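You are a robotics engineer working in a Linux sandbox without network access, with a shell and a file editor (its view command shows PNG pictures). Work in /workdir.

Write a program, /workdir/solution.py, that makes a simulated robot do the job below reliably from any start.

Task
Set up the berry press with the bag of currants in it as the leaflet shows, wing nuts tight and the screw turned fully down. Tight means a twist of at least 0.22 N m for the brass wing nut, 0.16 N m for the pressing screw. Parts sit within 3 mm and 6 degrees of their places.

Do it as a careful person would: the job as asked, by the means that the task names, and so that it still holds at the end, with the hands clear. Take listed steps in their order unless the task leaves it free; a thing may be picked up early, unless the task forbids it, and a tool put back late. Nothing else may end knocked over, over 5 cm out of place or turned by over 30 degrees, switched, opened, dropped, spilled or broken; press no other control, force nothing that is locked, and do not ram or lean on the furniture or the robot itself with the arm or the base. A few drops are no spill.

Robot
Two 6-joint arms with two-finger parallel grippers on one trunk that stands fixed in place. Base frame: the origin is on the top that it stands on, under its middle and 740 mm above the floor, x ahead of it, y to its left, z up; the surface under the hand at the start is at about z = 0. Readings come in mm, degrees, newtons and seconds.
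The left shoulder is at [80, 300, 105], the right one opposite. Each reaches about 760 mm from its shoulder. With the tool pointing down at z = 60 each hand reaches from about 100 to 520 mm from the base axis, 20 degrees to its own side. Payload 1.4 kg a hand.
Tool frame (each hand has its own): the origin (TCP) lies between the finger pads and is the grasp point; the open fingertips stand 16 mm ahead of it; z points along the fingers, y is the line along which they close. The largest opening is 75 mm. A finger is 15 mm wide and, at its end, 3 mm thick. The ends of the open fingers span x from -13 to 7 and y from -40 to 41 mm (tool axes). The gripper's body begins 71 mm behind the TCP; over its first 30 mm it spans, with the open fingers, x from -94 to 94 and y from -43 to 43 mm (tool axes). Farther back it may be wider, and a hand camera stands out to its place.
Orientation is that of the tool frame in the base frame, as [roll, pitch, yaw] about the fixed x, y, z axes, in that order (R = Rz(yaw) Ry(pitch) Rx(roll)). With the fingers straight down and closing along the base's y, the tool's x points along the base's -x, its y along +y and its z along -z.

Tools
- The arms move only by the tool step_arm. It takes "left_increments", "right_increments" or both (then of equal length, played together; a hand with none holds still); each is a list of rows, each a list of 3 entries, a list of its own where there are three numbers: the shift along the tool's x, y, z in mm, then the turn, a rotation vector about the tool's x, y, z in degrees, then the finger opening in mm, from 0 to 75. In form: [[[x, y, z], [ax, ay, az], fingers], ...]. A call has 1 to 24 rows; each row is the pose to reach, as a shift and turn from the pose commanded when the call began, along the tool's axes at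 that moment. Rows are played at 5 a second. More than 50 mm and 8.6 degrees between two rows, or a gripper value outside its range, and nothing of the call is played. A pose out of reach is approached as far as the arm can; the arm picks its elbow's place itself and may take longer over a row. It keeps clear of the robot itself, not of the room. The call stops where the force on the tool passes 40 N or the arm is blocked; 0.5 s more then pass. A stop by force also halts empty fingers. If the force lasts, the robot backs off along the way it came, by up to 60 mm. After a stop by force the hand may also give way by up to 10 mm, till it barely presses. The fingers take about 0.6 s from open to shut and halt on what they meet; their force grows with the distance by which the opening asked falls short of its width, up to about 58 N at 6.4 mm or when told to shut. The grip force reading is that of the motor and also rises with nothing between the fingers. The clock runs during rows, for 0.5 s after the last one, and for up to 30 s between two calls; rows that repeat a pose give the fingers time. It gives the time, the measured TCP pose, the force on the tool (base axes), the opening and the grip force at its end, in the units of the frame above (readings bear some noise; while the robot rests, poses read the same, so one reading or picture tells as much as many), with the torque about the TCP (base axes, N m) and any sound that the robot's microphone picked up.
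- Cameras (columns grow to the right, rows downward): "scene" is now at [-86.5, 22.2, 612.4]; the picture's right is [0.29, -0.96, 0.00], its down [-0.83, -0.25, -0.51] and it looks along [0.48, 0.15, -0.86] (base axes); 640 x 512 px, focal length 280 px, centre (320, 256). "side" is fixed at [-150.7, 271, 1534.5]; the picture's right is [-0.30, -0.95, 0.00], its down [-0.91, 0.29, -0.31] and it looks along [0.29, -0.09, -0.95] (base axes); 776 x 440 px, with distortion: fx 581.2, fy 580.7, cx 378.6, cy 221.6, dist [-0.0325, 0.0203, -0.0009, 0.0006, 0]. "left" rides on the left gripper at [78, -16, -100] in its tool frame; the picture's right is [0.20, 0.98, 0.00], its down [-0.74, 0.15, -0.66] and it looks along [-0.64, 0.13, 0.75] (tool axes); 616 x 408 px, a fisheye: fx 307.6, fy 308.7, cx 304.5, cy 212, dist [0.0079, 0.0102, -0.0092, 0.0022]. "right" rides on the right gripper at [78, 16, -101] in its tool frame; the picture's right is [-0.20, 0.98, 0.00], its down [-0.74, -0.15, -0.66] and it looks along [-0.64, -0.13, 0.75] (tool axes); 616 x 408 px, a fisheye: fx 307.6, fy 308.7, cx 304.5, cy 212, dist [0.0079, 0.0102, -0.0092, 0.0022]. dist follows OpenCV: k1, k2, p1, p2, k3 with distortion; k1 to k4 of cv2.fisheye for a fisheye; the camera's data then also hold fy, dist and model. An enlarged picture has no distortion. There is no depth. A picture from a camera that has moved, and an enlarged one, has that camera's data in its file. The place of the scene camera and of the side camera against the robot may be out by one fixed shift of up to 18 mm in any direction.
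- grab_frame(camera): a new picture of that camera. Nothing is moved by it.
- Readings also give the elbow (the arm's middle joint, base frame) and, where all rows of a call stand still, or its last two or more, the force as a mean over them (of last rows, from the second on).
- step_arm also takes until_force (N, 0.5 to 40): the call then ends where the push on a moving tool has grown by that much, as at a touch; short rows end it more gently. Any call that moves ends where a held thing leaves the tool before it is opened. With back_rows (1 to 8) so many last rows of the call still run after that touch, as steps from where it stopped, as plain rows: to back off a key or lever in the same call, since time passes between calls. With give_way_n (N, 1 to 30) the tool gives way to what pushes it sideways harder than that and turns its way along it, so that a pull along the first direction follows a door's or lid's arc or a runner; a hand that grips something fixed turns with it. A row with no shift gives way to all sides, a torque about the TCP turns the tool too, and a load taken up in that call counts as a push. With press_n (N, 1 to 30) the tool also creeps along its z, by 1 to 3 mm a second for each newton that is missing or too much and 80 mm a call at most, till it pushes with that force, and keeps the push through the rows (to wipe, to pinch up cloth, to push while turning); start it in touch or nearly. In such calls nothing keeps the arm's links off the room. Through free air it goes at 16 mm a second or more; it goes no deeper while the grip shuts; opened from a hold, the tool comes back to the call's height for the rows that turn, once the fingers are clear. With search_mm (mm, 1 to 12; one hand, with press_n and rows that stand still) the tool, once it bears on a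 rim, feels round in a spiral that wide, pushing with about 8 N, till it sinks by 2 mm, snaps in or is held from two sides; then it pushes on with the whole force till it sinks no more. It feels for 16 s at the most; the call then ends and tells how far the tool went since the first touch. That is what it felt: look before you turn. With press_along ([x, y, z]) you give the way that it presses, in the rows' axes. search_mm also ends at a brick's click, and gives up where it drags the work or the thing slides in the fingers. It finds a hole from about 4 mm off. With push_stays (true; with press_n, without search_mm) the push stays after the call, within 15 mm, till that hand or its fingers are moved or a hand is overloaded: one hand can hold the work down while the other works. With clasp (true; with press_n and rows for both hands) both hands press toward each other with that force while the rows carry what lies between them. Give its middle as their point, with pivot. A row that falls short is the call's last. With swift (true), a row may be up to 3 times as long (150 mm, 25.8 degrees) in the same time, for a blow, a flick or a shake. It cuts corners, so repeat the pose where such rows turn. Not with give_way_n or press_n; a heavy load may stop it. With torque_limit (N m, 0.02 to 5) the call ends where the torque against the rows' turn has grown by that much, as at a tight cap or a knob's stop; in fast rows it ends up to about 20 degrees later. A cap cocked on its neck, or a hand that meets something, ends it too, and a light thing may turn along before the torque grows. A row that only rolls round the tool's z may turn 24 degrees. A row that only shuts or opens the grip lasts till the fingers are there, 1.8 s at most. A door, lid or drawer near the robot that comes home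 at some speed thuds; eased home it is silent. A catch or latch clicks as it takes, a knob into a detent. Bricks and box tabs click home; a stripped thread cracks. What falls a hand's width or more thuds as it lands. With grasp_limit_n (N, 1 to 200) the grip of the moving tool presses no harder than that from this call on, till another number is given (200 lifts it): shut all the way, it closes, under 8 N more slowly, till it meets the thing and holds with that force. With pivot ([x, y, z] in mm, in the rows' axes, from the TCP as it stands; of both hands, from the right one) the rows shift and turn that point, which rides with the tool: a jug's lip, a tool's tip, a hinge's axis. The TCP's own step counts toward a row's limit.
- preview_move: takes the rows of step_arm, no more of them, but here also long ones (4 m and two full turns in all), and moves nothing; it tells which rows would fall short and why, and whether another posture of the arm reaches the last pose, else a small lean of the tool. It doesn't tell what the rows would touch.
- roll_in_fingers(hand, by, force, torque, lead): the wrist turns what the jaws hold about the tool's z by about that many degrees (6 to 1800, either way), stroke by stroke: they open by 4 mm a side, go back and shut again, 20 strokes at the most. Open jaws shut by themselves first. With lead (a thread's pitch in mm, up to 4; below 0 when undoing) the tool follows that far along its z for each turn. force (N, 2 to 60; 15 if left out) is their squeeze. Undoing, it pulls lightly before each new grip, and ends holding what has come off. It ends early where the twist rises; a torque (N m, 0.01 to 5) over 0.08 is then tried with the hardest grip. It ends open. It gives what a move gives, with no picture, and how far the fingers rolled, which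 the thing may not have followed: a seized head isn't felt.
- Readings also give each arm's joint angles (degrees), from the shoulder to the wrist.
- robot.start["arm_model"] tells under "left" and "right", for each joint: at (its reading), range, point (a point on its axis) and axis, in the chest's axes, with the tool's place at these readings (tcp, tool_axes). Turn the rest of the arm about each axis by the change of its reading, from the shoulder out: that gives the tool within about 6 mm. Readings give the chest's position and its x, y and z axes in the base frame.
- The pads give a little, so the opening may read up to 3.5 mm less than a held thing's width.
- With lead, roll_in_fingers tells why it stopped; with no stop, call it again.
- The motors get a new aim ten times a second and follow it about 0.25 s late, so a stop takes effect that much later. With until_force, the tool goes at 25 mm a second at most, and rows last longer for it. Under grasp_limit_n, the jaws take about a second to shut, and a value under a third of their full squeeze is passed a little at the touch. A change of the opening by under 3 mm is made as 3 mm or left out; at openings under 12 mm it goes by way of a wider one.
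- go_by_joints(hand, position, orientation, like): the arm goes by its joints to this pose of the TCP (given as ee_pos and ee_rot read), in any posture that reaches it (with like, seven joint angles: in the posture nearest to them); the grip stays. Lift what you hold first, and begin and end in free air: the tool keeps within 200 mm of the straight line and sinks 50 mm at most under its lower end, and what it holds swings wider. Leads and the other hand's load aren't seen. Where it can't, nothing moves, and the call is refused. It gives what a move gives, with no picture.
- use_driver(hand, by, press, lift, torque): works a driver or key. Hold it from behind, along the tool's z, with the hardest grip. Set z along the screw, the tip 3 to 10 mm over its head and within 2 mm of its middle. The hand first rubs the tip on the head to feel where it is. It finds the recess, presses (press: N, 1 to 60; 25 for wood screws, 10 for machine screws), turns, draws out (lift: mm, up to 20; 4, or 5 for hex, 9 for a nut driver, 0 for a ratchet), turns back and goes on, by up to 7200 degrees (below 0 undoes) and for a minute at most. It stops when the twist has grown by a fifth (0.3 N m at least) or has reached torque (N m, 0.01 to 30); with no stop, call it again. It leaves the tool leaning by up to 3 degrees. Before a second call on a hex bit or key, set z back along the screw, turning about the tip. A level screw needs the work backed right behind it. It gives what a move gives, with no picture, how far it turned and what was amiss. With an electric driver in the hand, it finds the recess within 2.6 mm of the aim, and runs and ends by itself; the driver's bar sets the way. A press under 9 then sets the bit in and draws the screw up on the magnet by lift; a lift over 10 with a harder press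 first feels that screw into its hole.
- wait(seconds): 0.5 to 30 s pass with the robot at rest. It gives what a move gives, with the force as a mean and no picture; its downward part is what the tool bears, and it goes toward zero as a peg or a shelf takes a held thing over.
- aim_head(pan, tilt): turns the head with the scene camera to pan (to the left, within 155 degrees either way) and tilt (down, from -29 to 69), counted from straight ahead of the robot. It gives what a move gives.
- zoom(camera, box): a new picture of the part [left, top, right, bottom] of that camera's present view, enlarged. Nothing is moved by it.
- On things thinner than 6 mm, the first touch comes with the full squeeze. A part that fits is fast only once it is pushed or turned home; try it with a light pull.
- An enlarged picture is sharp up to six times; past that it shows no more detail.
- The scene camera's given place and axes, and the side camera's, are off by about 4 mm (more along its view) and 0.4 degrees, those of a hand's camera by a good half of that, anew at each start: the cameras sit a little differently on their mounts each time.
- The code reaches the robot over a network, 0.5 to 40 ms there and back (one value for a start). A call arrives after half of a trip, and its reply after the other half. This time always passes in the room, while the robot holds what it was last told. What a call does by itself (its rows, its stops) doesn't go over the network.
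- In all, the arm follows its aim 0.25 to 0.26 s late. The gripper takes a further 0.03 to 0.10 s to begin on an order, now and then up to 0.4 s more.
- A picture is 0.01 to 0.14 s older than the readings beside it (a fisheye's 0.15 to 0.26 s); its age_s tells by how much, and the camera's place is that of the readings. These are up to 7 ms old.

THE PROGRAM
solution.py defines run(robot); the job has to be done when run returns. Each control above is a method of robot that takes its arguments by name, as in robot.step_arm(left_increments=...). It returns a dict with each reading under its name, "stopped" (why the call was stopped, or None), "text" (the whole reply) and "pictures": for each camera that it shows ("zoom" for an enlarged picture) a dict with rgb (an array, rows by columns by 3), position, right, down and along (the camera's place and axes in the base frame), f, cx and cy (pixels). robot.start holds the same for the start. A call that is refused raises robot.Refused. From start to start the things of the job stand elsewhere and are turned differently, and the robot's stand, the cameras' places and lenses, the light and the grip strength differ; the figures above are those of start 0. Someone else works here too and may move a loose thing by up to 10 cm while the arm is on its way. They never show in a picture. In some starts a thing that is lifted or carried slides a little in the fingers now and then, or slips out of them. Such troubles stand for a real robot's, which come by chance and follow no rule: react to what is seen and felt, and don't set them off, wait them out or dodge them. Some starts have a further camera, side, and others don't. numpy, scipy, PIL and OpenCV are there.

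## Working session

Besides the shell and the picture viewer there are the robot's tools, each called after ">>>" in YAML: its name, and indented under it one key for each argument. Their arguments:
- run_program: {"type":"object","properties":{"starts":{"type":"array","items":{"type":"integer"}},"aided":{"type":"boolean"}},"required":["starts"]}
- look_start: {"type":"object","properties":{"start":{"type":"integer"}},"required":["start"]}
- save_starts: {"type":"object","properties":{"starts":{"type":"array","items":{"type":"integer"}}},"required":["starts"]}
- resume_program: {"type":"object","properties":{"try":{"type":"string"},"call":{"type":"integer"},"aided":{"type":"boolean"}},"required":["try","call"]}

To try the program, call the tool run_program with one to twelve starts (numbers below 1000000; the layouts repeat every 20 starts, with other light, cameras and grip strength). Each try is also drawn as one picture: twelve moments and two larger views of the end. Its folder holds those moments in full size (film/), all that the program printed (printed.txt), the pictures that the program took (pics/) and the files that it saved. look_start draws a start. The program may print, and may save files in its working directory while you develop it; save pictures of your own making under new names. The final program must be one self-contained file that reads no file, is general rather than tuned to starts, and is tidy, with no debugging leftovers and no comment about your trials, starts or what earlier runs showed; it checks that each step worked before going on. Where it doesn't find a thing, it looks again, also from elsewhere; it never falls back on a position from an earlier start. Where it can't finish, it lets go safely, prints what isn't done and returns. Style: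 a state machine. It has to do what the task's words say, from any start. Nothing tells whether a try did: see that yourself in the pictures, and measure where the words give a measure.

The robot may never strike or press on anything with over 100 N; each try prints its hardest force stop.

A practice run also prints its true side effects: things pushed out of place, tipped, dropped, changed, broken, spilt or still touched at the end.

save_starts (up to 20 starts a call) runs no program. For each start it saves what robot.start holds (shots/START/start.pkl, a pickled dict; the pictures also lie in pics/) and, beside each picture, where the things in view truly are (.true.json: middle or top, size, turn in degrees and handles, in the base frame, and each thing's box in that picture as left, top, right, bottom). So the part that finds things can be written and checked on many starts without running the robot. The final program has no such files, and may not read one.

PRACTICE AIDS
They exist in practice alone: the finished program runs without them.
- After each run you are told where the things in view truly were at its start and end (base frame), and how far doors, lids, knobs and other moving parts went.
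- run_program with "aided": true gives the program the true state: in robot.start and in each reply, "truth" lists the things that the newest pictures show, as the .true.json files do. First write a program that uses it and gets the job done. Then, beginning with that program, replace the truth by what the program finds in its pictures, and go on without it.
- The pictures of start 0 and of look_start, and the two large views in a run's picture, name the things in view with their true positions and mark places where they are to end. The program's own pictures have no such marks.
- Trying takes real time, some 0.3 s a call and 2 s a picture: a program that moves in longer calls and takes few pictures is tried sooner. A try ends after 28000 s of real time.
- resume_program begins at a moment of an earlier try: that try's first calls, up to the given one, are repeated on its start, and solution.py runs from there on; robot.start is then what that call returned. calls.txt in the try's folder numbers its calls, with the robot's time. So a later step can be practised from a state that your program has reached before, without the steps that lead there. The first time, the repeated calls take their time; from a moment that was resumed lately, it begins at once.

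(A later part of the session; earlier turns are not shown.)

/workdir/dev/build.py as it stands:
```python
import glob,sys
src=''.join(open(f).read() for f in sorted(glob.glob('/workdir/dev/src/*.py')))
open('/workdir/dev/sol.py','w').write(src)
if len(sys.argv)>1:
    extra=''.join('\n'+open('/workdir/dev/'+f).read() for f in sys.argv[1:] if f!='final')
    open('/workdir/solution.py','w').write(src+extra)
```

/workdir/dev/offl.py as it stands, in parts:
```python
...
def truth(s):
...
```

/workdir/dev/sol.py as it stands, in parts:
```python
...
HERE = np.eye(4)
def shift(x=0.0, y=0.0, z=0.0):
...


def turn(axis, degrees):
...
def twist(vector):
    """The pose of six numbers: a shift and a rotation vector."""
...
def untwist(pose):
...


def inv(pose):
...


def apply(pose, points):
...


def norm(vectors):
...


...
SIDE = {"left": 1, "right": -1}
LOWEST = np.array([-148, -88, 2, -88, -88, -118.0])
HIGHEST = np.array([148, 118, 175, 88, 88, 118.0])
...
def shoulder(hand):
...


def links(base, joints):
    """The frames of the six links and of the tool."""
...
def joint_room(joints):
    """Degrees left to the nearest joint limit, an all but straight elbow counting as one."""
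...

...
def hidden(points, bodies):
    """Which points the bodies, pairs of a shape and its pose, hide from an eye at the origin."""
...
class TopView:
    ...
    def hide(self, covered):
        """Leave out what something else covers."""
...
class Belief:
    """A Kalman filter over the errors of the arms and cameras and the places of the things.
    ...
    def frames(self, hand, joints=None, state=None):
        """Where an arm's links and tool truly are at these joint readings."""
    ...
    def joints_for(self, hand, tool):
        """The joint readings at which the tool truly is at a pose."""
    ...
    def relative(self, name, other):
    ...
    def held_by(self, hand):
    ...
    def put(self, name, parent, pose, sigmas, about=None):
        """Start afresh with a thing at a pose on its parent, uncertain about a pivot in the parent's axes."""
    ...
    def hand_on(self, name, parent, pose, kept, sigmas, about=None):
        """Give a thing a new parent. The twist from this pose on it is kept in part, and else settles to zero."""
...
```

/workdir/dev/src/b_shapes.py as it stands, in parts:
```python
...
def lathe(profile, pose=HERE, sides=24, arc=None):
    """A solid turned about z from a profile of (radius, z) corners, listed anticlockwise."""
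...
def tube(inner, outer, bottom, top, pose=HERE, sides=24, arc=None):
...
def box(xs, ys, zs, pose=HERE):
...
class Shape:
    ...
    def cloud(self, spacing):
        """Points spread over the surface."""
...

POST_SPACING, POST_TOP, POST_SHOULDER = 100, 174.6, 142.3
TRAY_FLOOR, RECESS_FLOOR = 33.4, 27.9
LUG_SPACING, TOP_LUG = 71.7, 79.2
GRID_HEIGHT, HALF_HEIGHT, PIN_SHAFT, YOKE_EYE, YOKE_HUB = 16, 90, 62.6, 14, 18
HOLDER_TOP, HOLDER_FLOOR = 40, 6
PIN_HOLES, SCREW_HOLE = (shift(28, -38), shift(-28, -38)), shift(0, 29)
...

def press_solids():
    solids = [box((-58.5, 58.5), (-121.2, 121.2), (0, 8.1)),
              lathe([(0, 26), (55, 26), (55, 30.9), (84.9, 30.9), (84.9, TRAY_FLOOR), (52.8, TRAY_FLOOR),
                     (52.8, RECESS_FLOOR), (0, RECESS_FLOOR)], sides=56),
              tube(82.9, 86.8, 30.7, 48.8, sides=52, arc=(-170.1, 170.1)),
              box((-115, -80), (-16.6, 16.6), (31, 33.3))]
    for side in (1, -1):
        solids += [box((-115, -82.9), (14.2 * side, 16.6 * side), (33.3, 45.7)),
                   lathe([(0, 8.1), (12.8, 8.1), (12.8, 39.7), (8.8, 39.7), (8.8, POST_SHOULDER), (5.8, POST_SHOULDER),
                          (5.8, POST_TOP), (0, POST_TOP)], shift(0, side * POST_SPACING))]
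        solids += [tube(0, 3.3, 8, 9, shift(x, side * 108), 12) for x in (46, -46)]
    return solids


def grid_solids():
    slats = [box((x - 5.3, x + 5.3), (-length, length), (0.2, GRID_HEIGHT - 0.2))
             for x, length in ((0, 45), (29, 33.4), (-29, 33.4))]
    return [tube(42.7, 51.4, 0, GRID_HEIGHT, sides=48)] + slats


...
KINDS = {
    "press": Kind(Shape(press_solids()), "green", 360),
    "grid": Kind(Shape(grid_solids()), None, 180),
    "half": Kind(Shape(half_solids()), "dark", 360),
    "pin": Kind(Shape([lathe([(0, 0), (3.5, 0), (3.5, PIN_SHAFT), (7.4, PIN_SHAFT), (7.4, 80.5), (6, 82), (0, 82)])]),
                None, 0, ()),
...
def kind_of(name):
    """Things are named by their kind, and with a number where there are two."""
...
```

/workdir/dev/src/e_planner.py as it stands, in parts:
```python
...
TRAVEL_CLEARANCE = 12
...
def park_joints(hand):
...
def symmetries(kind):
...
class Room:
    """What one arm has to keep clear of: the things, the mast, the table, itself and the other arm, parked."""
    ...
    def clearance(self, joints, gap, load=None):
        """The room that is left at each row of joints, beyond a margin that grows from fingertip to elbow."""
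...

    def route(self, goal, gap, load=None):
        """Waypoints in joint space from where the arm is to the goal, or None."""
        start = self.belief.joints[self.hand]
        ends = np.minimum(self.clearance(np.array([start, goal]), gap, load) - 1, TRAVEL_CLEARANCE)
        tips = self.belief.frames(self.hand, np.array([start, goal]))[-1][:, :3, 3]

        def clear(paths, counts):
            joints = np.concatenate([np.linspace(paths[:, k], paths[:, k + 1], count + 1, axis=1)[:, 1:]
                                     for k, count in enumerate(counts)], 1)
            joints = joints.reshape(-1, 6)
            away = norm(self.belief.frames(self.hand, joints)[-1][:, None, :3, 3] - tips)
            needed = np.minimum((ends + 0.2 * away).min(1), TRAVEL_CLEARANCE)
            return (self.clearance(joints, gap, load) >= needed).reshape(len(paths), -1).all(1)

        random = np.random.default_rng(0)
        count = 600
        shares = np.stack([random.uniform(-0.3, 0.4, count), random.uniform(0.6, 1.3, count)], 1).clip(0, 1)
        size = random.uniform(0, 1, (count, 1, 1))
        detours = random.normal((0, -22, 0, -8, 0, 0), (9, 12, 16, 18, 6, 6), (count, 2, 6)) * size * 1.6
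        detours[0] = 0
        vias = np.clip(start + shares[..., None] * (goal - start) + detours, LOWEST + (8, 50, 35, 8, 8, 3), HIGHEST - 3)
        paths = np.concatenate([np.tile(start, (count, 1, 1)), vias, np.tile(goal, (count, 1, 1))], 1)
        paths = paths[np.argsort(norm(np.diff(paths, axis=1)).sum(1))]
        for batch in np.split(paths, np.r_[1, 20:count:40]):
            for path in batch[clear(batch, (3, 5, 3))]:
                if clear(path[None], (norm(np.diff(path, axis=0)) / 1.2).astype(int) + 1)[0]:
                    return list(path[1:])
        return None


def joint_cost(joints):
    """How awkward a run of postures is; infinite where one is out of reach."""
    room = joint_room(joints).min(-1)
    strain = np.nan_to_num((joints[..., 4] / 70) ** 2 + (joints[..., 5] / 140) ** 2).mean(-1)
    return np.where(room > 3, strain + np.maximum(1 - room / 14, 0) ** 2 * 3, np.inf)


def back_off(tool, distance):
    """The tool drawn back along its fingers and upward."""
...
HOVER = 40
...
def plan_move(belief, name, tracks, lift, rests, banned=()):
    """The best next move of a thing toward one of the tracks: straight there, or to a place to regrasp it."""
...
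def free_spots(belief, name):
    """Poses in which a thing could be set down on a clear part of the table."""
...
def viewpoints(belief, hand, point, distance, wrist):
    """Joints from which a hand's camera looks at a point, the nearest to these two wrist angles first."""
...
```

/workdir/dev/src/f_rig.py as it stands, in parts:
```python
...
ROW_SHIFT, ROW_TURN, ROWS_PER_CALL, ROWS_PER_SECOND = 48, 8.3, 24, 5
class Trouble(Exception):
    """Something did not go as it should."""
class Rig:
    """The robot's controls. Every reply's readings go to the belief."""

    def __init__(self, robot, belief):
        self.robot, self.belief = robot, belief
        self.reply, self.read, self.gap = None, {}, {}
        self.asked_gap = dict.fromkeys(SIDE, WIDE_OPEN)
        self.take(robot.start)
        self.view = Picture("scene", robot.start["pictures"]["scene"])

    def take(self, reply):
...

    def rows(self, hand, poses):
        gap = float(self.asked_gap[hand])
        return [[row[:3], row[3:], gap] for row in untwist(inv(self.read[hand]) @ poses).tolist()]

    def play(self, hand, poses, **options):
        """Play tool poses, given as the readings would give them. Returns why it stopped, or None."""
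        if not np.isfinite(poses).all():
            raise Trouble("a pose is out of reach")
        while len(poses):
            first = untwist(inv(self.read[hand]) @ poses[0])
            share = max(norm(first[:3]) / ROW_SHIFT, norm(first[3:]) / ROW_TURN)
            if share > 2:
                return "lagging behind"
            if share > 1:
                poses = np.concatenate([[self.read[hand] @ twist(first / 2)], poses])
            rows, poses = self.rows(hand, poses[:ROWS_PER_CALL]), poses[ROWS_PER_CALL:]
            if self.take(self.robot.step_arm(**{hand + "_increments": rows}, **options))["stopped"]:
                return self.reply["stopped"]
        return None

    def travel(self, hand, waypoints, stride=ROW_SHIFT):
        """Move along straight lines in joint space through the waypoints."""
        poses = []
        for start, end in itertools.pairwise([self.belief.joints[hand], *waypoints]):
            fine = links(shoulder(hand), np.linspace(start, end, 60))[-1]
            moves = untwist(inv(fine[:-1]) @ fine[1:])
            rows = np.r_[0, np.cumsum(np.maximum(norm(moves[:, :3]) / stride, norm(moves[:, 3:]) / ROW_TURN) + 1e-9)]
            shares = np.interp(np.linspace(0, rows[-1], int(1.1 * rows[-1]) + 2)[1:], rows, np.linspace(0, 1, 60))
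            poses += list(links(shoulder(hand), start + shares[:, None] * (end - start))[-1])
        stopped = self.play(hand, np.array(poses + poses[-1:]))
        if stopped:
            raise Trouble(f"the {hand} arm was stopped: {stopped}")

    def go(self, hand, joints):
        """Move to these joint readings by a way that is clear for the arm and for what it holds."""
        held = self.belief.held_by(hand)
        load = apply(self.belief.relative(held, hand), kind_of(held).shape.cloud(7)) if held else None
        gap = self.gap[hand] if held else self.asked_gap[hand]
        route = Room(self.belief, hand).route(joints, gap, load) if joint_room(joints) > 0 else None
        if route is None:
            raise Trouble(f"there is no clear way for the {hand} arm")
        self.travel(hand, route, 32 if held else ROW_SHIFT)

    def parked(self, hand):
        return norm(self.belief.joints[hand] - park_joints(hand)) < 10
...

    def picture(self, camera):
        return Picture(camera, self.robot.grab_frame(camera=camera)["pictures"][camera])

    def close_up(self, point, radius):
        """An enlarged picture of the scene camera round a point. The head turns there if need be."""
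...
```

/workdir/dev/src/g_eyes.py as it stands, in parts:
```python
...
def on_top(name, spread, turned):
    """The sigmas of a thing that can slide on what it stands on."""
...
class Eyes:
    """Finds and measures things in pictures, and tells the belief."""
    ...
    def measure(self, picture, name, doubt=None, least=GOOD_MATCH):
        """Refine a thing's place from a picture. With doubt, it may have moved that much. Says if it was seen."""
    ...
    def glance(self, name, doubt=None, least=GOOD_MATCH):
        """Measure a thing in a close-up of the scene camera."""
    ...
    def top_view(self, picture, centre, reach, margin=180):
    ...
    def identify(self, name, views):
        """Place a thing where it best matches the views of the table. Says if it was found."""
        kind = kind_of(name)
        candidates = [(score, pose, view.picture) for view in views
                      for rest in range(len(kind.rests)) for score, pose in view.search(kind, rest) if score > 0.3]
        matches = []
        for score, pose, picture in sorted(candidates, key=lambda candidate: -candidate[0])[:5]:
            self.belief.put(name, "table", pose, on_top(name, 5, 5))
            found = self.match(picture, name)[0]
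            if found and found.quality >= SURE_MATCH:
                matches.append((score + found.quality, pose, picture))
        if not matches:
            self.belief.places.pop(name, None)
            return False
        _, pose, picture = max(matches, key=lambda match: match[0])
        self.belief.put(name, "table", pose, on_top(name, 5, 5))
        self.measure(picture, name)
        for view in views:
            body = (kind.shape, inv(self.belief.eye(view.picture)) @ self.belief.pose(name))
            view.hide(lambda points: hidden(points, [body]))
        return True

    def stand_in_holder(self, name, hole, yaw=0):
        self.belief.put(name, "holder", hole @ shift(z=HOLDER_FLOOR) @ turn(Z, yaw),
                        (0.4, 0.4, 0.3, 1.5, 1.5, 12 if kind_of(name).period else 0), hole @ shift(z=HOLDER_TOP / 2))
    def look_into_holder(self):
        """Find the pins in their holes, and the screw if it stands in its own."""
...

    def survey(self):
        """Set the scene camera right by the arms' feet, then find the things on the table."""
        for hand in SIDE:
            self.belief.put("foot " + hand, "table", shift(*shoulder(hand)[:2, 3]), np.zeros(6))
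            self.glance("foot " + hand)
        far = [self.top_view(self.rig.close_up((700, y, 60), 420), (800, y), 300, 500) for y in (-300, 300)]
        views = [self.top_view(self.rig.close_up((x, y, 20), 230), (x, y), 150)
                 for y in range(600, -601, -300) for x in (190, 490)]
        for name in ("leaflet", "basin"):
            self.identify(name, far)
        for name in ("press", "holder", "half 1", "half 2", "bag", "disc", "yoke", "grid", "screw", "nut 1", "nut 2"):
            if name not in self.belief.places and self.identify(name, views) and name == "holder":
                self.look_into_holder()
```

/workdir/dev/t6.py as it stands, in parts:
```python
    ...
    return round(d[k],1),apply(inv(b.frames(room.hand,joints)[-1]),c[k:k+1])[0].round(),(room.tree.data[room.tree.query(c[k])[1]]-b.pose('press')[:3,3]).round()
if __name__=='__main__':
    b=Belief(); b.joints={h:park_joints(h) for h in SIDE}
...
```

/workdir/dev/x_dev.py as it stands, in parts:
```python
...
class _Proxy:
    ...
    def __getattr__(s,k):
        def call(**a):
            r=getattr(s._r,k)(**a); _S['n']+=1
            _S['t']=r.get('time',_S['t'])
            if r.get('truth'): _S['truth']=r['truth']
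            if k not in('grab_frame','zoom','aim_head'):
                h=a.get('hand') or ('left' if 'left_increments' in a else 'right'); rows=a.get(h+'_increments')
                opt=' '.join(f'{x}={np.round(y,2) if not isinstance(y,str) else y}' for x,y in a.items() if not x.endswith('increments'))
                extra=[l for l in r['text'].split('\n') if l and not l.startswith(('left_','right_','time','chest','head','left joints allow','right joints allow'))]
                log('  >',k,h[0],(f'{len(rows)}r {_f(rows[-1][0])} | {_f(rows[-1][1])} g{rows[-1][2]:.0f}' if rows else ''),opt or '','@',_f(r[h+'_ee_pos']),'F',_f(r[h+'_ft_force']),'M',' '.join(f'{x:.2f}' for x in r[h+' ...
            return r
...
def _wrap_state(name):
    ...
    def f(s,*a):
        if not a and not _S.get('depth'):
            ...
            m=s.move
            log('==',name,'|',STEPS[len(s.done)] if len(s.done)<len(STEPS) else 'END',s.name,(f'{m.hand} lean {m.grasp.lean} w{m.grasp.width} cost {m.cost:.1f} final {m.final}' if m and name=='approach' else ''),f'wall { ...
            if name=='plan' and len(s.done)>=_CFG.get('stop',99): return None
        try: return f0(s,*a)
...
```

View /workdir/m.png

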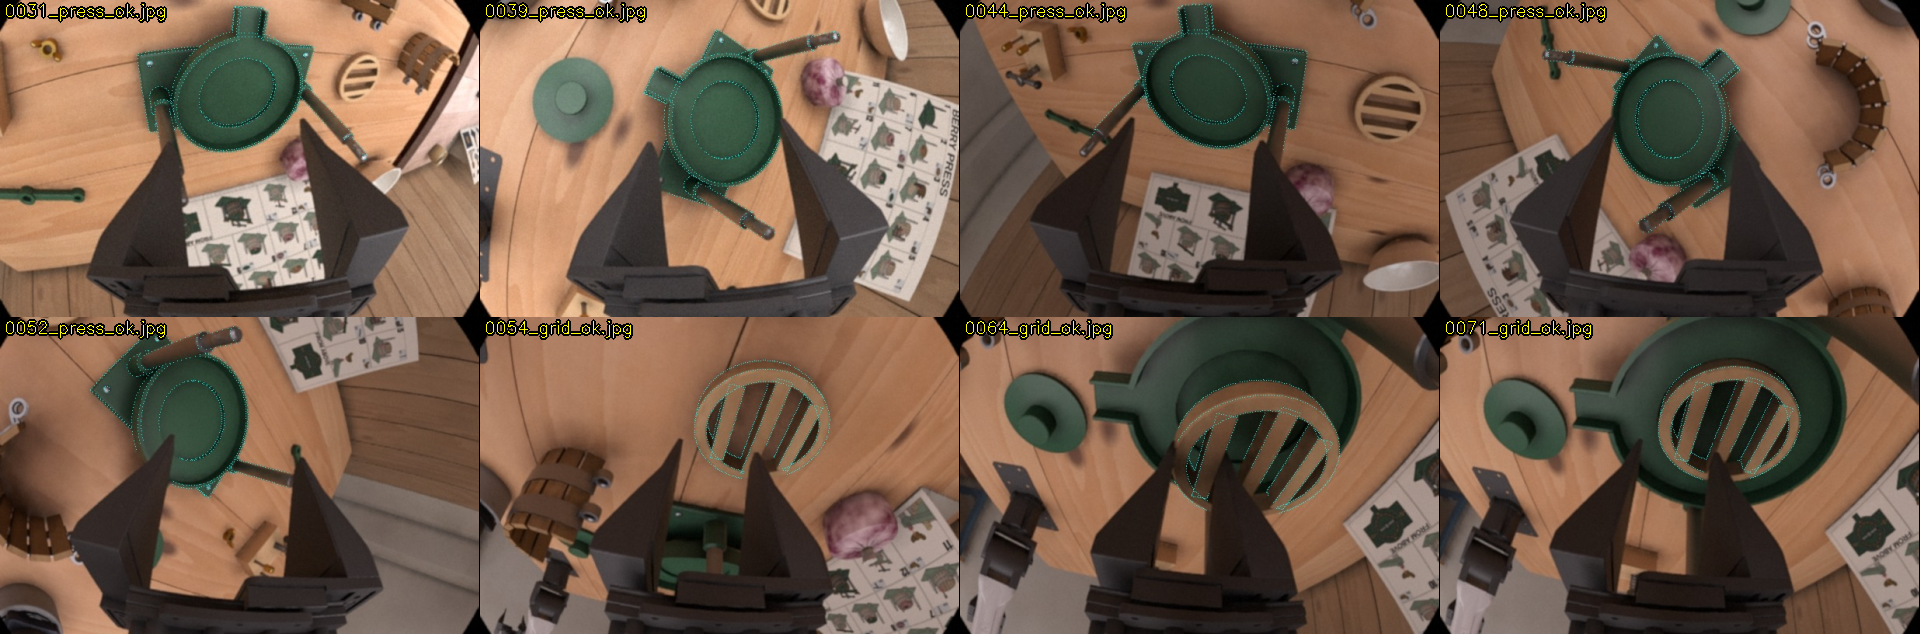

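```bash
cd /workdir/dev; export OMP_NUM_THREADS=1; python3 - <<'E'
p='src/b_shapes.py'; s=open(p).read()
s=s.replace("100, 174.6, 142.3","100, 176.2, 143.9").replace("TRAY_FLOOR, RECESS_FLOOR = 33.4, 27.9","TRAY_FLOOR, RECESS_FLOOR = 35.2, 29.6")
a=s.index("def press_solids"); b=s.index("def grid_solids")
s=s[:a]+'''def press_solids():
    solids = [box((-58.5, 58.5), (-121.2, 121.2), (1, 9.7)),
              lathe([(0, 27.6), (55, 27.6), (55, 32.5), (84.9, 32.5), (84.9, TRAY_FLOOR), (52.8, TRAY_FLOOR),
                     (52.8, RECESS_FLOOR), (0, RECESS_FLOOR)], sides=56),
              tube(82.9, 86.8, 32.3, 50.4, sides=52, arc=(-170.1, 170.1)),
              box((-115, -80), (-16.6, 16.6), (32.6, 35.1))]
    for side in (1, -1):
        solids += [box((-115, -82.9), (14.2 * side, 16.6 * side), (35.1, 47.3)),
                   lathe([(0, 9.7), (12.8, 9.7), (12.8, 41.3), (8.8, 41.3), (8.8, POST_SHOULDER), (5.8, POST_SHOULDER),
                          (5.8, POST_TOP), (0, POST_TOP)], shift(0, side * POST_SPACING))]
        solids += [tube(0, 3.3, 9.6, 10.6, shift(x, side * 108), 12) for x in (46, -46)]
    return solids


'''+s[b:]
open(p,'w').write(s)

p='src/e_planner.py'; s=open(p).read()
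a=s.index("    def route(self"); b=s.index("def joint_cost")
s=s[:a]+'''    def along(self, paths, counts, gap, load):
        """The least clearance on each path, tested so many times on each of its legs."""
        joints = np.concatenate([np.linspace(paths[:, k], paths[:, k + 1], count + 1, axis=1)[:, 1:]
                                 for k, count in enumerate(counts)], 1)
        return self.clearance(joints.reshape(-1, 6), gap, load).reshape(len(paths), -1).min(1)

    def escape(self, joints, gap, load):
        """Waypoints that lead up out of a tight place, and the clearance at the last."""
        random = np.random.default_rng(0)
        path, room = [joints], self.clearance(joints[None], gap, load)[0]
        while room < 1.5 * TRAVEL_CLEARANCE and len(path) < 9:
            tool = self.belief.frames(self.hand, path[-1])[-1]
            middle = shift(*(tool[:3, 3] if load is None else apply(tool, load).mean(0)))
            steps = random.normal(size=(90, 6)) * (8, 8, 5, 5, 5, 5) * random.uniform(0, 1, (90, 1)) + (0, 0, 22, 0, 0, 0)
            ends = self.belief.joints_for(self.hand, middle @ twist(steps) @ inv(middle) @ tool)
            ends = ends[joint_room(ends) > min(joint_room(path[-1]), 4)]
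            if not len(ends):
                break
            rooms = self.clearance(ends, gap, load)
            best = np.argsort(-rooms - 0.4 * np.minimum(joint_room(ends), 20) + 0.15 * norm(ends - path[-1]))[:20]
            legs = np.stack([np.tile(path[-1], (len(best), 1)), ends[best]], 1)
            best = best[self.along(legs, [6], gap, load) > min(room - 0.7, 5)]
            if not len(best):
                break
            path.append(ends[best[0]])
            room = rooms[best[0]]
        return path, room

    def route(self, goal, gap, load=None):
        """A way from where the arm is to the goal, as waypoints that lead out, across and in. Else None."""
        out, first = self.escape(self.belief.joints[self.hand], gap, load)
        back, last = self.escape(goal, gap, load)
        start, end, needed = out[-1], back[-1], min(first - 1, last - 1, TRAVEL_CLEARANCE)
        random = np.random.default_rng(0)
        count = 900
        shares = np.stack([random.uniform(-0.3, 0.4, count), random.uniform(0.6, 1.3, count)], 1).clip(0, 1)
        size = random.uniform(0, 1, (count, 1, 1))
        detours = random.normal((0, -18, 0, -8, 0, 0), (9, 12, 16, 18, 6, 6), (count, 2, 6)) * size * 1.6
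        detours[0] = 0
        vias = np.clip(start + shares[..., None] * (end - start) + detours, LOWEST + (8, 50, 35, 4, 8, 3), HIGHEST - 3)
        paths = np.concatenate([np.tile(start, (count, 1, 1)), vias, np.tile(end, (count, 1, 1))], 1)
        tips = links(HERE, paths)[-1][..., :3, 3]
        paths = paths[np.argsort((norm(np.diff(paths, axis=1)) + 0.15 * norm(np.diff(tips, axis=1))).sum(1))]
        for batch in np.split(paths, np.r_[1, 20:count:40]):
            for path in batch[self.along(batch, (3, 5, 3), gap, load) >= needed]:
                if self.along(path[None], (norm(np.diff(path, axis=0)) / 1.2).astype(int) + 1, gap, load)[0] >= needed:
                    return out[1:], list(path[1:]), back[-2::-1]
        return None


'''+s[b:]
open(p,'w').write(s)

p='src/f_rig.py'; s=open(p).read()
a=s.index("    def rows(self"); b=s.index("    def picture(self")
s=s[:a]+'''    def play(self, hand, poses, **options):
        """Command tool poses, given as the readings would give them. Returns why it stopped, or None."""
        if not np.isfinite(poses).all():
            raise Trouble("a pose is out of reach")
        for first in range(0, len(poses), ROWS_PER_CALL):
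            some = poses[first:first + ROWS_PER_CALL]
            rows = [[row[:3], row[3:], float(self.asked_gap[hand])] for row in untwist(inv(self.aim[hand]) @ some).tolist()]
            self.take(self.robot.step_arm(**{hand + "_increments": rows}, **options))
            lost = self.reply["stopped"] or "press_n" in options or "out of reach" in self.reply["text"]
            self.aim[hand] = self.read[hand] if lost else some[-1]
            if self.reply["stopped"]:
                return self.reply["stopped"]
        return None

    def travel(self, hand, waypoints, strides):
        """Move through free air along straight lines in joint space, by so many mm a row."""
        self.aim[hand], poses = self.read[hand], []
        for (start, end), stride in zip(itertools.pairwise([self.belief.joints[hand], *waypoints]), strides):
            fine = links(shoulder(hand), np.linspace(start, end, 60))[-1]
            moves = untwist(inv(fine[:-1]) @ fine[1:])
            sizes = np.maximum(norm(moves[:, :3]) / stride, norm(moves[:, 3:]) / min(ROW_TURN, stride / 3))
            rows = np.r_[0, np.cumsum(sizes + 1e-9)]
            shares = np.interp(np.linspace(0, rows[-1], int(1.05 * rows[-1]) + 2)[1:], rows, np.linspace(0, 1, 60))
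            poses += list(links(shoulder(hand), start + shares[:, None] * (end - start))[-1])
        stopped = self.play(hand, np.array(poses + poses[-1:]))
        if stopped:
            raise Trouble(f"the {hand} arm was stopped: {stopped}")

    def go(self, hand, joints):
        """Move to these joint readings by a way that is clear for the arm and for what it holds."""
        held = self.belief.held_by(hand)
        load = apply(self.belief.relative(held, hand), kind_of(held).shape.cloud(7)) if held else None
        gap = self.gap[hand] if held else self.asked_gap[hand]
        route = Room(self.belief, hand).route(joints, gap, load) if joint_room(joints) > 0 else None
        if route is None:
            raise Trouble(f"there is no clear way for the {hand} arm")
        out, across, back = route
        self.travel(hand, out + across + back, [13] * len(out) + [30 if held else ROW_SHIFT] * len(across) + [13] * len(back))

    def parked(self, hand):
        return norm(self.belief.joints[hand] - park_joints(hand)) < 10

    def park(self, hand):
        if not self.parked(hand):
            self.go(hand, park_joints(hand))

    def readings_for(self, hand, tools):
        return links(shoulder(hand), self.belief.joints_for(hand, tools))[-1]

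    def glide(self, hand, tool, speed=60, **options):
        """Move the command by as much as the tool truly lacks to a pose. Returns why it stopped, or None."""
        start = self.belief.pose(hand)
        step = untwist(inv(start) @ tool)
        count = int(max(norm(step[:3]) * ROWS_PER_SECOND / speed, norm(step[3:]) / 5)) + 1
        shares = np.r_[np.linspace(0, 1, count + 1)[1:], 1]
        lead = inv(self.read[hand]) @ self.aim[hand]
        return self.play(hand, self.readings_for(hand, start @ twist(shares[:, None] * step)) @ lead, **options)

    def nudge(self, hand, offset, speed=30, **options):
        return self.glide(hand, shift(*offset) @ self.belief.pose(hand), speed, **options)

    def relax(self, hand):
        """Stop pushing: take the command back to where the tool is."""
        step = untwist(inv(self.aim[hand]) @ self.read[hand])
        if norm(step[:3]) > 1.5:
            self.play(hand, self.aim[hand] @ twist(np.outer([0.3, 0.6, 0.9], step)))

    def grip(self, hand, gap, rows=1, **options):
        self.asked_gap[hand] = gap
        self.play(hand, np.array([self.aim[hand]] * rows), **options)
        return self.gap[hand]

'''+s[b:]
s=s.replace("        self.take(robot.start)\n","        self.take(robot.start)\n        self.aim = dict(self.read)\n")
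s=s.replace('''    """The robot's controls. Every reply's readings go to the belief."""''','''    """The robot's controls. It keeps each tool's commanded pose, its aim, and gives the readings to the belief."""''')
open(p,'w').write(s)
E
cat > src/h_places.py <<'E'


# ---------------------------------------------------------------------------------- the leaflet's places

GRID_SEAT, HALF_SEAT = RECESS_FLOOR + 0.2, TRAY_FLOOR + 1
PIN_SEAT = HALF_SEAT + TOP_LUG - PIN_SHAFT
BAG_SEAT = GRID_SEAT + GRID_HEIGHT
DISC_SEAT = BAG_SEAT + 73
NUT_START, SCREW_START = POST_TOP, POST_SHOULDER + YOKE_HUB
LIFTS = {"grid": 25, "half": 25, "pin": 45, "bag": 25, "disc": 25, "yoke": 25, "nut": 25, "screw": 45}
SQUEEZE = {"grid": 30, "half": 40, "pin": 40, "bag": 20, "disc": 30, "yoke": 40, "nut": 30, "screw": 50}


@dataclass(frozen=True, eq=False)
class Step:
    """A step of the leaflet: a part's seat in the press's axes and the offsets by which it comes there.

    The part lines up with those of the steps that guide it, in the shares of their twist that are given.
    """
    title: str
    seat: np.ndarray
    way: tuple
    guides: tuple = ()
    shares: tuple = (1, 1, 0, 0, 0, 1)

    @property
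    def kind(self):
        return self.title.split()[-1]

    @property
    def tracks(self):
        """The runs of poses by which the part may come, one for each turn that the seat allows."""
        turns = turn(Z, np.arange(0, 360, 15)) if self.kind in ("nut", "screw") else symmetries(KINDS[self.kind])
        return shift(*np.transpose(self.way)) @ (self.seat @ turns)[:, None]


def down(*heights):
    return tuple((0, 0, height) for height in heights)


BASKET = ("left half", "right half")
STEPS = (
    Step("grid", shift(z=GRID_SEAT), down(36, 9, 0)),
    Step("left half", shift(z=HALF_SEAT) @ turn(Z, 90), ((0, 7, 32), (0, 3, 13), (0, 0, 0.8)), ("grid",), (0.6, 0, 0, 0, 0, 0)),
    Step("right half", shift(z=HALF_SEAT) @ turn(Z, -90), ((0, -18, 28), (0, -19, 2.5), (0, -18, 0.5), (0, 0, 0.5)),
         ("left half",), (1, 1, 1, 0, 0, 1)),
    Step("front pin", shift(-LUG_SPACING, 0, PIN_SEAT), down(78, 66, 30, 4), BASKET),
    Step("back pin", shift(LUG_SPACING, 0, PIN_SEAT), down(78, 66, 30, 4), BASKET),
    Step("bag", shift(z=BAG_SEAT), down(100, 85, 40, 0), BASKET),
    Step("disc", shift(z=DISC_SEAT), down(30, 12, 0), BASKET),
    Step("yoke", shift(z=POST_SHOULDER), down(48, 36, 0)),
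    Step("left nut", shift(0, POST_SPACING, NUT_START), down(16, 4, -6)),
    Step("right nut", shift(0, -POST_SPACING, NUT_START), down(16, 4, -6)),
    Step("screw", shift(z=SCREW_START), down(18, 4, -6), ("yoke",)),
)
PARTS = ("grid", "half 1", "half 2", "pin 1", "pin 2", "bag", "disc", "yoke", "nut 1", "nut 2", "screw")
E
cat > src/i_job.py <<'E'


# ---------------------------------------------------------------------------------- the job

SLIP = np.array([1.5, 0.2, 1.5, 0.5, 3, 0.5])


class Job:
    """The state machine. Each state is a method that returns the next one."""

    def __init__(self, robot):
        self.belief = Belief()
        self.rig = Rig(robot, self.belief)
        self.eyes = Eyes(self.rig)
        self.done, self.seats = {}, {}
        self.name = self.move = None

    @property
    def step(self):
        return STEPS[len(self.done)]

    @property
    def hand(self):
        return self.move.hand

    @property
    def kind(self):
        return self.name.split()[0]

    def run(self):
        state = self.begin
        while state:
            state = state()

    def begin(self):
        for hand in SIDE:
            self.rig.travel(hand, [self.belief.joints[hand] - (0, 30, 0, 0, 0, 0), park_joints(hand)], [ROW_SHIFT] * 2)
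        self.eyes.survey()
        self.eyes.glance("press")
        return self.calibrate

    def calibrate(self):
        """Learn each arm's errors by looking at the press in different postures."""
        for hand in reversed(SIDE):
            for wrist in ((0, 0), (40, 70), (-40, 70), (-40, -70), (40, -70)):
                for joints in viewpoints(self.belief, hand, self.belief.middle("press"), 270, wrist)[:1]:
                    self.rig.go(hand, joints)
                    self.eyes.measure(self.rig.picture(hand), "press")
            if hand == "right":
                self.rig.park(hand)
        return self.plan

    def anchor(self):
        """The axes in which the present step's seat is given: the press's, moved along with the guides."""
        errors = [untwist(self.belief.relative(self.done[guide], "press") @ inv(self.seats[guide]))
                  for guide in self.step.guides]
        return self.belief.pose("press") @ twist(np.mean(errors or [np.zeros(6)], 0) * self.step.shares)

    def base(self):
        return self.anchor() if self.move.final else HERE

    def plan(self):
        if len(self.done) == len(STEPS):
            return None
        kind = self.step.kind
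        names = [name for name in PARTS if name.startswith(kind) and name not in self.done.values()]
        for self.name in names:
            if self.name not in self.belief.places:
                return self.search
        tracks = self.anchor() @ self.step.tracks
        moves = {name: plan_move(self.belief, name, tracks, LIFTS[kind], self.rests_for(name)) for name in names}
        self.name = min((name for name in moves if moves[name]), key=lambda name: moves[name].cost)
        self.move = moves[self.name]
        self.move.track = inv(self.base()) @ self.move.track
        place = self.belief.places[self.name]
        place.remainder = place.remainder @ self.move.symmetry
        return self.approach

    def search(self):
        """Look for the present part over the whole table."""
        for hand in SIDE:
            self.rig.park(hand)
        if not self.eyes.identify(self.name, self.eyes.table_views()):
            raise Trouble(f"the {self.kind} is nowhere to be seen")
        return self.plan

    def hunt(self):
        """The part is not where it was: look for it round there."""
        name = "holder" if self.belief.places[self.name].parent == "holder" else self.name
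        centre = self.belief.middle(name)
        self.rig.park(self.hand)
        if name == "holder":
            for other in [other for other, place in self.belief.places.items() if place.parent == name]:
                del self.belief.places[other]
        del self.belief.places[name]
        found = self.eyes.identify(name, [self.eyes.top_view(self.rig.close_up(centre, 210), centre, 120)])
        return self.plan if found else self.search

    def rests_for(self, name):
        if name.startswith("pin"):
            return []
        if name == "screw":
            return self.belief.pose("holder") @ SCREW_HOLE @ shift(z=HOLDER_FLOOR) @ turn(Z, np.arange(0, 180, 20))
        return free_spots(self.belief, name)

    def grasping(self):
        return self.belief.pose(self.name) @ self.move.grasp.tool

    def placing(self, pose):
        return self.base() @ pose @ self.belief.relative(self.hand, self.name)

    def look_at_pick(self, doubt=None):
        picture = self.rig.picture(self.hand)
        parent = self.belief.places[self.name].parent
        if parent == "holder":
            seen = self.eyes.measure(picture, parent, doubt and on_top(parent, doubt, doubt))
            return self.eyes.measure(picture, self.name) and seen
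        return self.eyes.measure(picture, self.name, doubt and on_top(self.name, doubt, doubt))

    def approach(self):
        hand = self.hand
        self.rig.park(*set(SIDE) - {hand})
        self.rig.asked_gap[hand] = self.move.grasp.opening
        self.rig.go(hand, self.belief.joints_for(hand, back_off(self.grasping(), HOVER)))
        return self.grasp if self.look_at_pick(2) else self.hunt

    def grasp(self):
        hand, grasp = self.hand, self.move.grasp
        for distance in (16, 0):
            self.rig.glide(hand, back_off(self.grasping(), distance), 40)
            self.look_at_pick()
        if norm(self.grasping()[:3, 3] - self.belief.pose(hand)[:3, 3]) > 1.2:
            self.rig.glide(hand, self.grasping())
        gap = self.rig.grip(hand, 0, 3, grasp_limit_n=SQUEEZE[self.kind])
        if not grasp.width - 5 < gap < grasp.width + 3:
            raise Trouble("not gripped")
        self.belief.hand_on(self.name, hand, inv(grasp.tool), (1, 0, 1, 0, 1, grasp.round), (0.5, 0.3, 0.5, 1, 1, 1),
                            inv(grasp.tool) @ grasp.frame)
        self.rig.nudge(hand, (0, 0, LIFTS[self.kind]), 50)
        self.eyes.measure(self.rig.picture(hand), self.name, SLIP)
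        return self.carry

    def look(self, doubt=None):
        picture = self.rig.picture(self.hand)
        seen = self.eyes.measure(picture, self.name, doubt)
        if self.move.final:
            for name in ("press", *(self.done[guide] for guide in self.step.guides)):
                self.eyes.measure(picture, name, None if name == "press" else on_top(name, 0.3, 0.2))
        return seen

    def miss(self, pose):
        """How far the part's farthest corner is from where it would be at a pose."""
        corners = kind_of(self.name).shape.corners
        return norm(apply(self.belief.pose(self.name), corners) - apply(self.base() @ pose, corners)).max()

    def steer(self, pose, tolerance, tries=4):
        """Bring the held part to a pose, looking and correcting."""
        for _ in range(tries):
            self.rig.glide(self.hand, self.placing(pose), 30)
            self.look(SLIP / 4)
            if self.miss(pose) < tolerance:
                return True
        return False

    def carry(self):
        self.rig.go(self.hand, self.belief.joints_for(self.hand, self.placing(self.move.track[0])))
        self.look(SLIP)
        return self.fit

    def fit(self):
        track = self.move.track
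        if self.kind == "half" and self.move.final:
            for pose in track[1:]:
                self.steer(pose, 1 if pose is track[-1] else 1.3)
        else:
            self.steer(track[1], 0.9)
            for pose in track[2:]:
                if self.rig.nudge(self.hand, (self.base() @ pose)[:3, 3] - self.belief.pose(self.name)[:3, 3], 20, until_force=10):
                    self.look(SLIP / 2)
                    break
                self.look(SLIP / 2)
        return self.release

    def release(self):
        hand, seat = self.hand, self.move.track[-1]
        if self.move.final:
            seat = shift(*-np.array(self.step.way[-1])) @ seat
        self.rig.relax(hand)
        self.rig.grip(hand, self.move.grasp.opening)
        self.belief.hand_on(self.name, "press" if self.move.final else "table", seat, (1, 1, 0, 0, 0, 1), (1.5, 1.5, 2, 1, 1, 1))
        self.rig.glide(hand, back_off(self.belief.pose(hand), HOVER))
        self.look()
        if self.move.final:
            self.seats[self.step.title], self.done[self.step.title] = seat, self.name
        return self.plan


def run(robot):
    Job(robot).run()
E
python3 - <<'E'
p='/workdir/dev/src/g_eyes.py'; s=open(p).read()
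a=s.index("    def survey(self")
s=s[:a]+'''    def table_views(self):
        return [self.top_view(self.rig.close_up((x, y, 20), 230), (x, y), 150)
                for y in range(600, -601, -300) for x in (190, 490)]

    def survey(self):
        """Set the scene camera right by the arms' feet, then find the things on the table."""
        for hand in SIDE:
            self.belief.put("foot " + hand, "table", shift(*shoulder(hand)[:2, 3]), np.zeros(6))
            self.glance("foot " + hand)
        views = [self.top_view(self.rig.close_up((700, y, 60), 420), (800, y), 300, 500) for y in (-300, 300)]
        for name in ("leaflet", "basin"):
            self.identify(name, views)
        views = self.table_views()
        for name in ("press", "holder", "half 1", "half 2", "bag", "disc", "yoke", "grid", "screw", "nut 1", "nut 2"):
            if name not in self.belief.places:
                self.identify(name, views)
'''
s=s.replace('''            view.hide(lambda points: hidden(points, [body]))
        return True
''','''            view.hide(lambda points: hidden(points, [body]))
        if name == "holder":
            self.look_into_holder()
        return True
''')
s=s.replace('''        for score, pose, picture in sorted(candidates, key=lambda candidate: -candidate[0])[:5]:
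''','''        self.belief.places.pop(name, None)
        others = cKDTree(np.vstack([apply(self.belief.pose(other), kind_of(other).shape.cloud(3)) for other in self.belief.places]))
        candidates = [candidate for candidate in sorted(candidates, key=lambda candidate: -candidate[0])[:40]
                      if (others.query(apply(candidate[1], kind.shape.cloud(7)), distance_upper_bound=5)[0] < 5).mean() < 0.2]
        for score, pose, picture in candidates[:5]:
''')
open(p,'w').write(s)
p='/workdir/dev/x_dev.py'; s=open(p).read()
s=s.replace("STEPS[len(s.done)] if","STEPS[len(s.done)].title if")
s=s.replace("r['stopped'] or '',' / '.join(extra)[:400])","(r['stopped'] or '')[:130],' / '.join(l for l in extra if not l.startswith(('stopped in','stops so far')))[:300])")
open(p,'w').write(s)
E
echo '{"draw":1,"stop":8,"states":["calibrate","plan","approach","grasp","carry","fit","release","hunt","search"]}' > cfg.json; python3 build.py x_dev.py
cat > t5.py <<'E'
from offl import *
import sys
PR={0:(350,150),1:(300,-100),2:(350,250),3:(350,50),4:(350,200),5:(350,-50),6:(350,150),7:(350,-250),8:(350,250),9:(350,50),10:(350,-50),11:(300,0),12:(350,50),13:(350,-50),14:(350,50),15:(350,-150),16:(350,-50),17:(350,200),18:(350,200),19:(350,-50)}
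def world(s):
    b=Belief(); b.joints={h:park_joints(h) for h in SIDE}
    for n,T in truth(s).items(): b.put(n,'table',T,np.zeros(6))
    b.put('press','table',shift(*PR[s]),np.zeros(6)); return b
if __name__=='__main__':
  for s in map(int,sys.argv[1:]):
    b=world(s); t0=time.time(); out=[]
    for step,n in zip(STEPS,PARTS):
        if n not in b.places: out.append(n+' ?'); continue
        tr=b.pose('press')@step.tracks; k=n.split()[0]; txt=''
        for it in range(3):
            rests=[] if k=='pin' else (b.pose('holder')@SCREW_HOLE@shift(z=6)@turn(Z,np.arange(0,180,20)) if k=='screw' else free_spots(b,n))
            m=plan_move(b,n,tr,LIFTS[k],rests)
            if m is None: txt+='NONE'; break
            txt+=f"{m.hand[0]}{m.grasp.lean}"+(f"w{m.grasp.width:.0f}" if k in('grid','screw') else '')+f"({m.cost:.1f})"
            h=m.hand; b.joints[h]=b.joints_for(h,shift(z=LIFTS[k])@b.pose(n)@m.symmetry@m.grasp.tool); t1=time.time()
            r=Room(b,h,[n]).route(b.joints_for(h,m.track[0]@m.grasp.tool),m.grasp.width,apply(inv(m.grasp.tool),kind_of(n).shape.cloud(7)))
            txt+='[NOWAY]' if r is None else f"[{len(r[0])},{len(r[2])},z{b.frames(h,np.array(r[1]))[-1][:,2,3].max():.0f}]"
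            b.joints[h]=park_joints(h)
            if m.final: break
            b.put(n,'table',m.track[-1],np.zeros(6)); txt+='>'
        b.put(n,'table',b.pose('press')@step.seat,np.zeros(6)); out.append(k[:2]+':'+txt)
    print(s,' '.join(out),round(time.time()-t0),flush=True)
E
(python3 t5.py 0 3 & python3 t5.py 10 7; wait)
```

```text
10 gr:l8w28(2.8)[0,1,z178] ha:r16(1.1)[0,0,z220] ha:l8(4.0)[0,0,z121]>r16(1.1)[0,4,z301] pi:r24(1.1)[1,1,z242] pi:r32(1.9)[1,1,z239] ba:l32(1.3)[0,0,z230] di:r24(0.9)[0,1,z217] yo:r24(2.7)[0,1,z230] nu:r32(2.6)[0,1,z231] nu:r24(1.6)[0,1,z229] sc:r32w24(4.0)[1,1,z286] 10
0 gr:l8w57(2.6)[0,1,z191] ha:l16(4.1)[0,0,z162]>l16(1.0)[0,0,z198] ha:l16(2.6)[0,4,z323] pi:l40(2.0)[1,1,z242] pi:l48(3.5)[1,1,z239] ba:l24(0.9)[0,0,z235] di:l16(0.6)[0,1,z263] yo:r48(4.2)[0,1,z231] nu:l24(2.5)[0,1,z229] nu:r32(3.0)[0,1,z231] sc:NONE 11
7 gr:r16w57(2.8)[1,1,z134] ha:r8(4.2)[0,0,z121]>r16(1.2)[0,0,z187] ha:r16(1.2)[0,5,z322] pi:r24(1.1)[1,1,z239] pi:r24(1.2)[1,1,z236] ba:r56(4.3)[0,0,z220] di:r16(0.7)[0,1,z194] yo:r32(4.0)[0,1,z232] nu:r24(2.0)[0,1,z231] nu:r24(1.7)[0,1,z229] sc:r-16w13(1.8)[0,1,z277] 8
3 gr:l8w57(2.9)[1,1,z167] ha:l8(4.0)[0,0,z155]>l16(1.0)[0,0,z230] ha:l8(4.5)[0,0,z121]>l16(1.7)[0,4,z302] pi:r24(1.8)[1,1,z242] pi:r40(3.1)[1,1,z239] ba:l24(1.0)[1,0,z241] di:r24(0.9)[0,1,z228] yo:r32(2.4)[0,1,z234] nu:r40(3.0)[0,1,z229] nu:r24(1.8)[0,1,z229] sc:NONE 14
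```

```bash
cd /workdir/dev; sed -i 's/DISC_SEAT = BAG_SEAT + 73/DISC_SEAT = BAG_SEAT + 55/; s/down(30, 12, 0), BASKET/down(48, 30, 15, 0), BASKET/' src/h_places.py; python3 build.py x_dev.py
```

```text
(no output)
```

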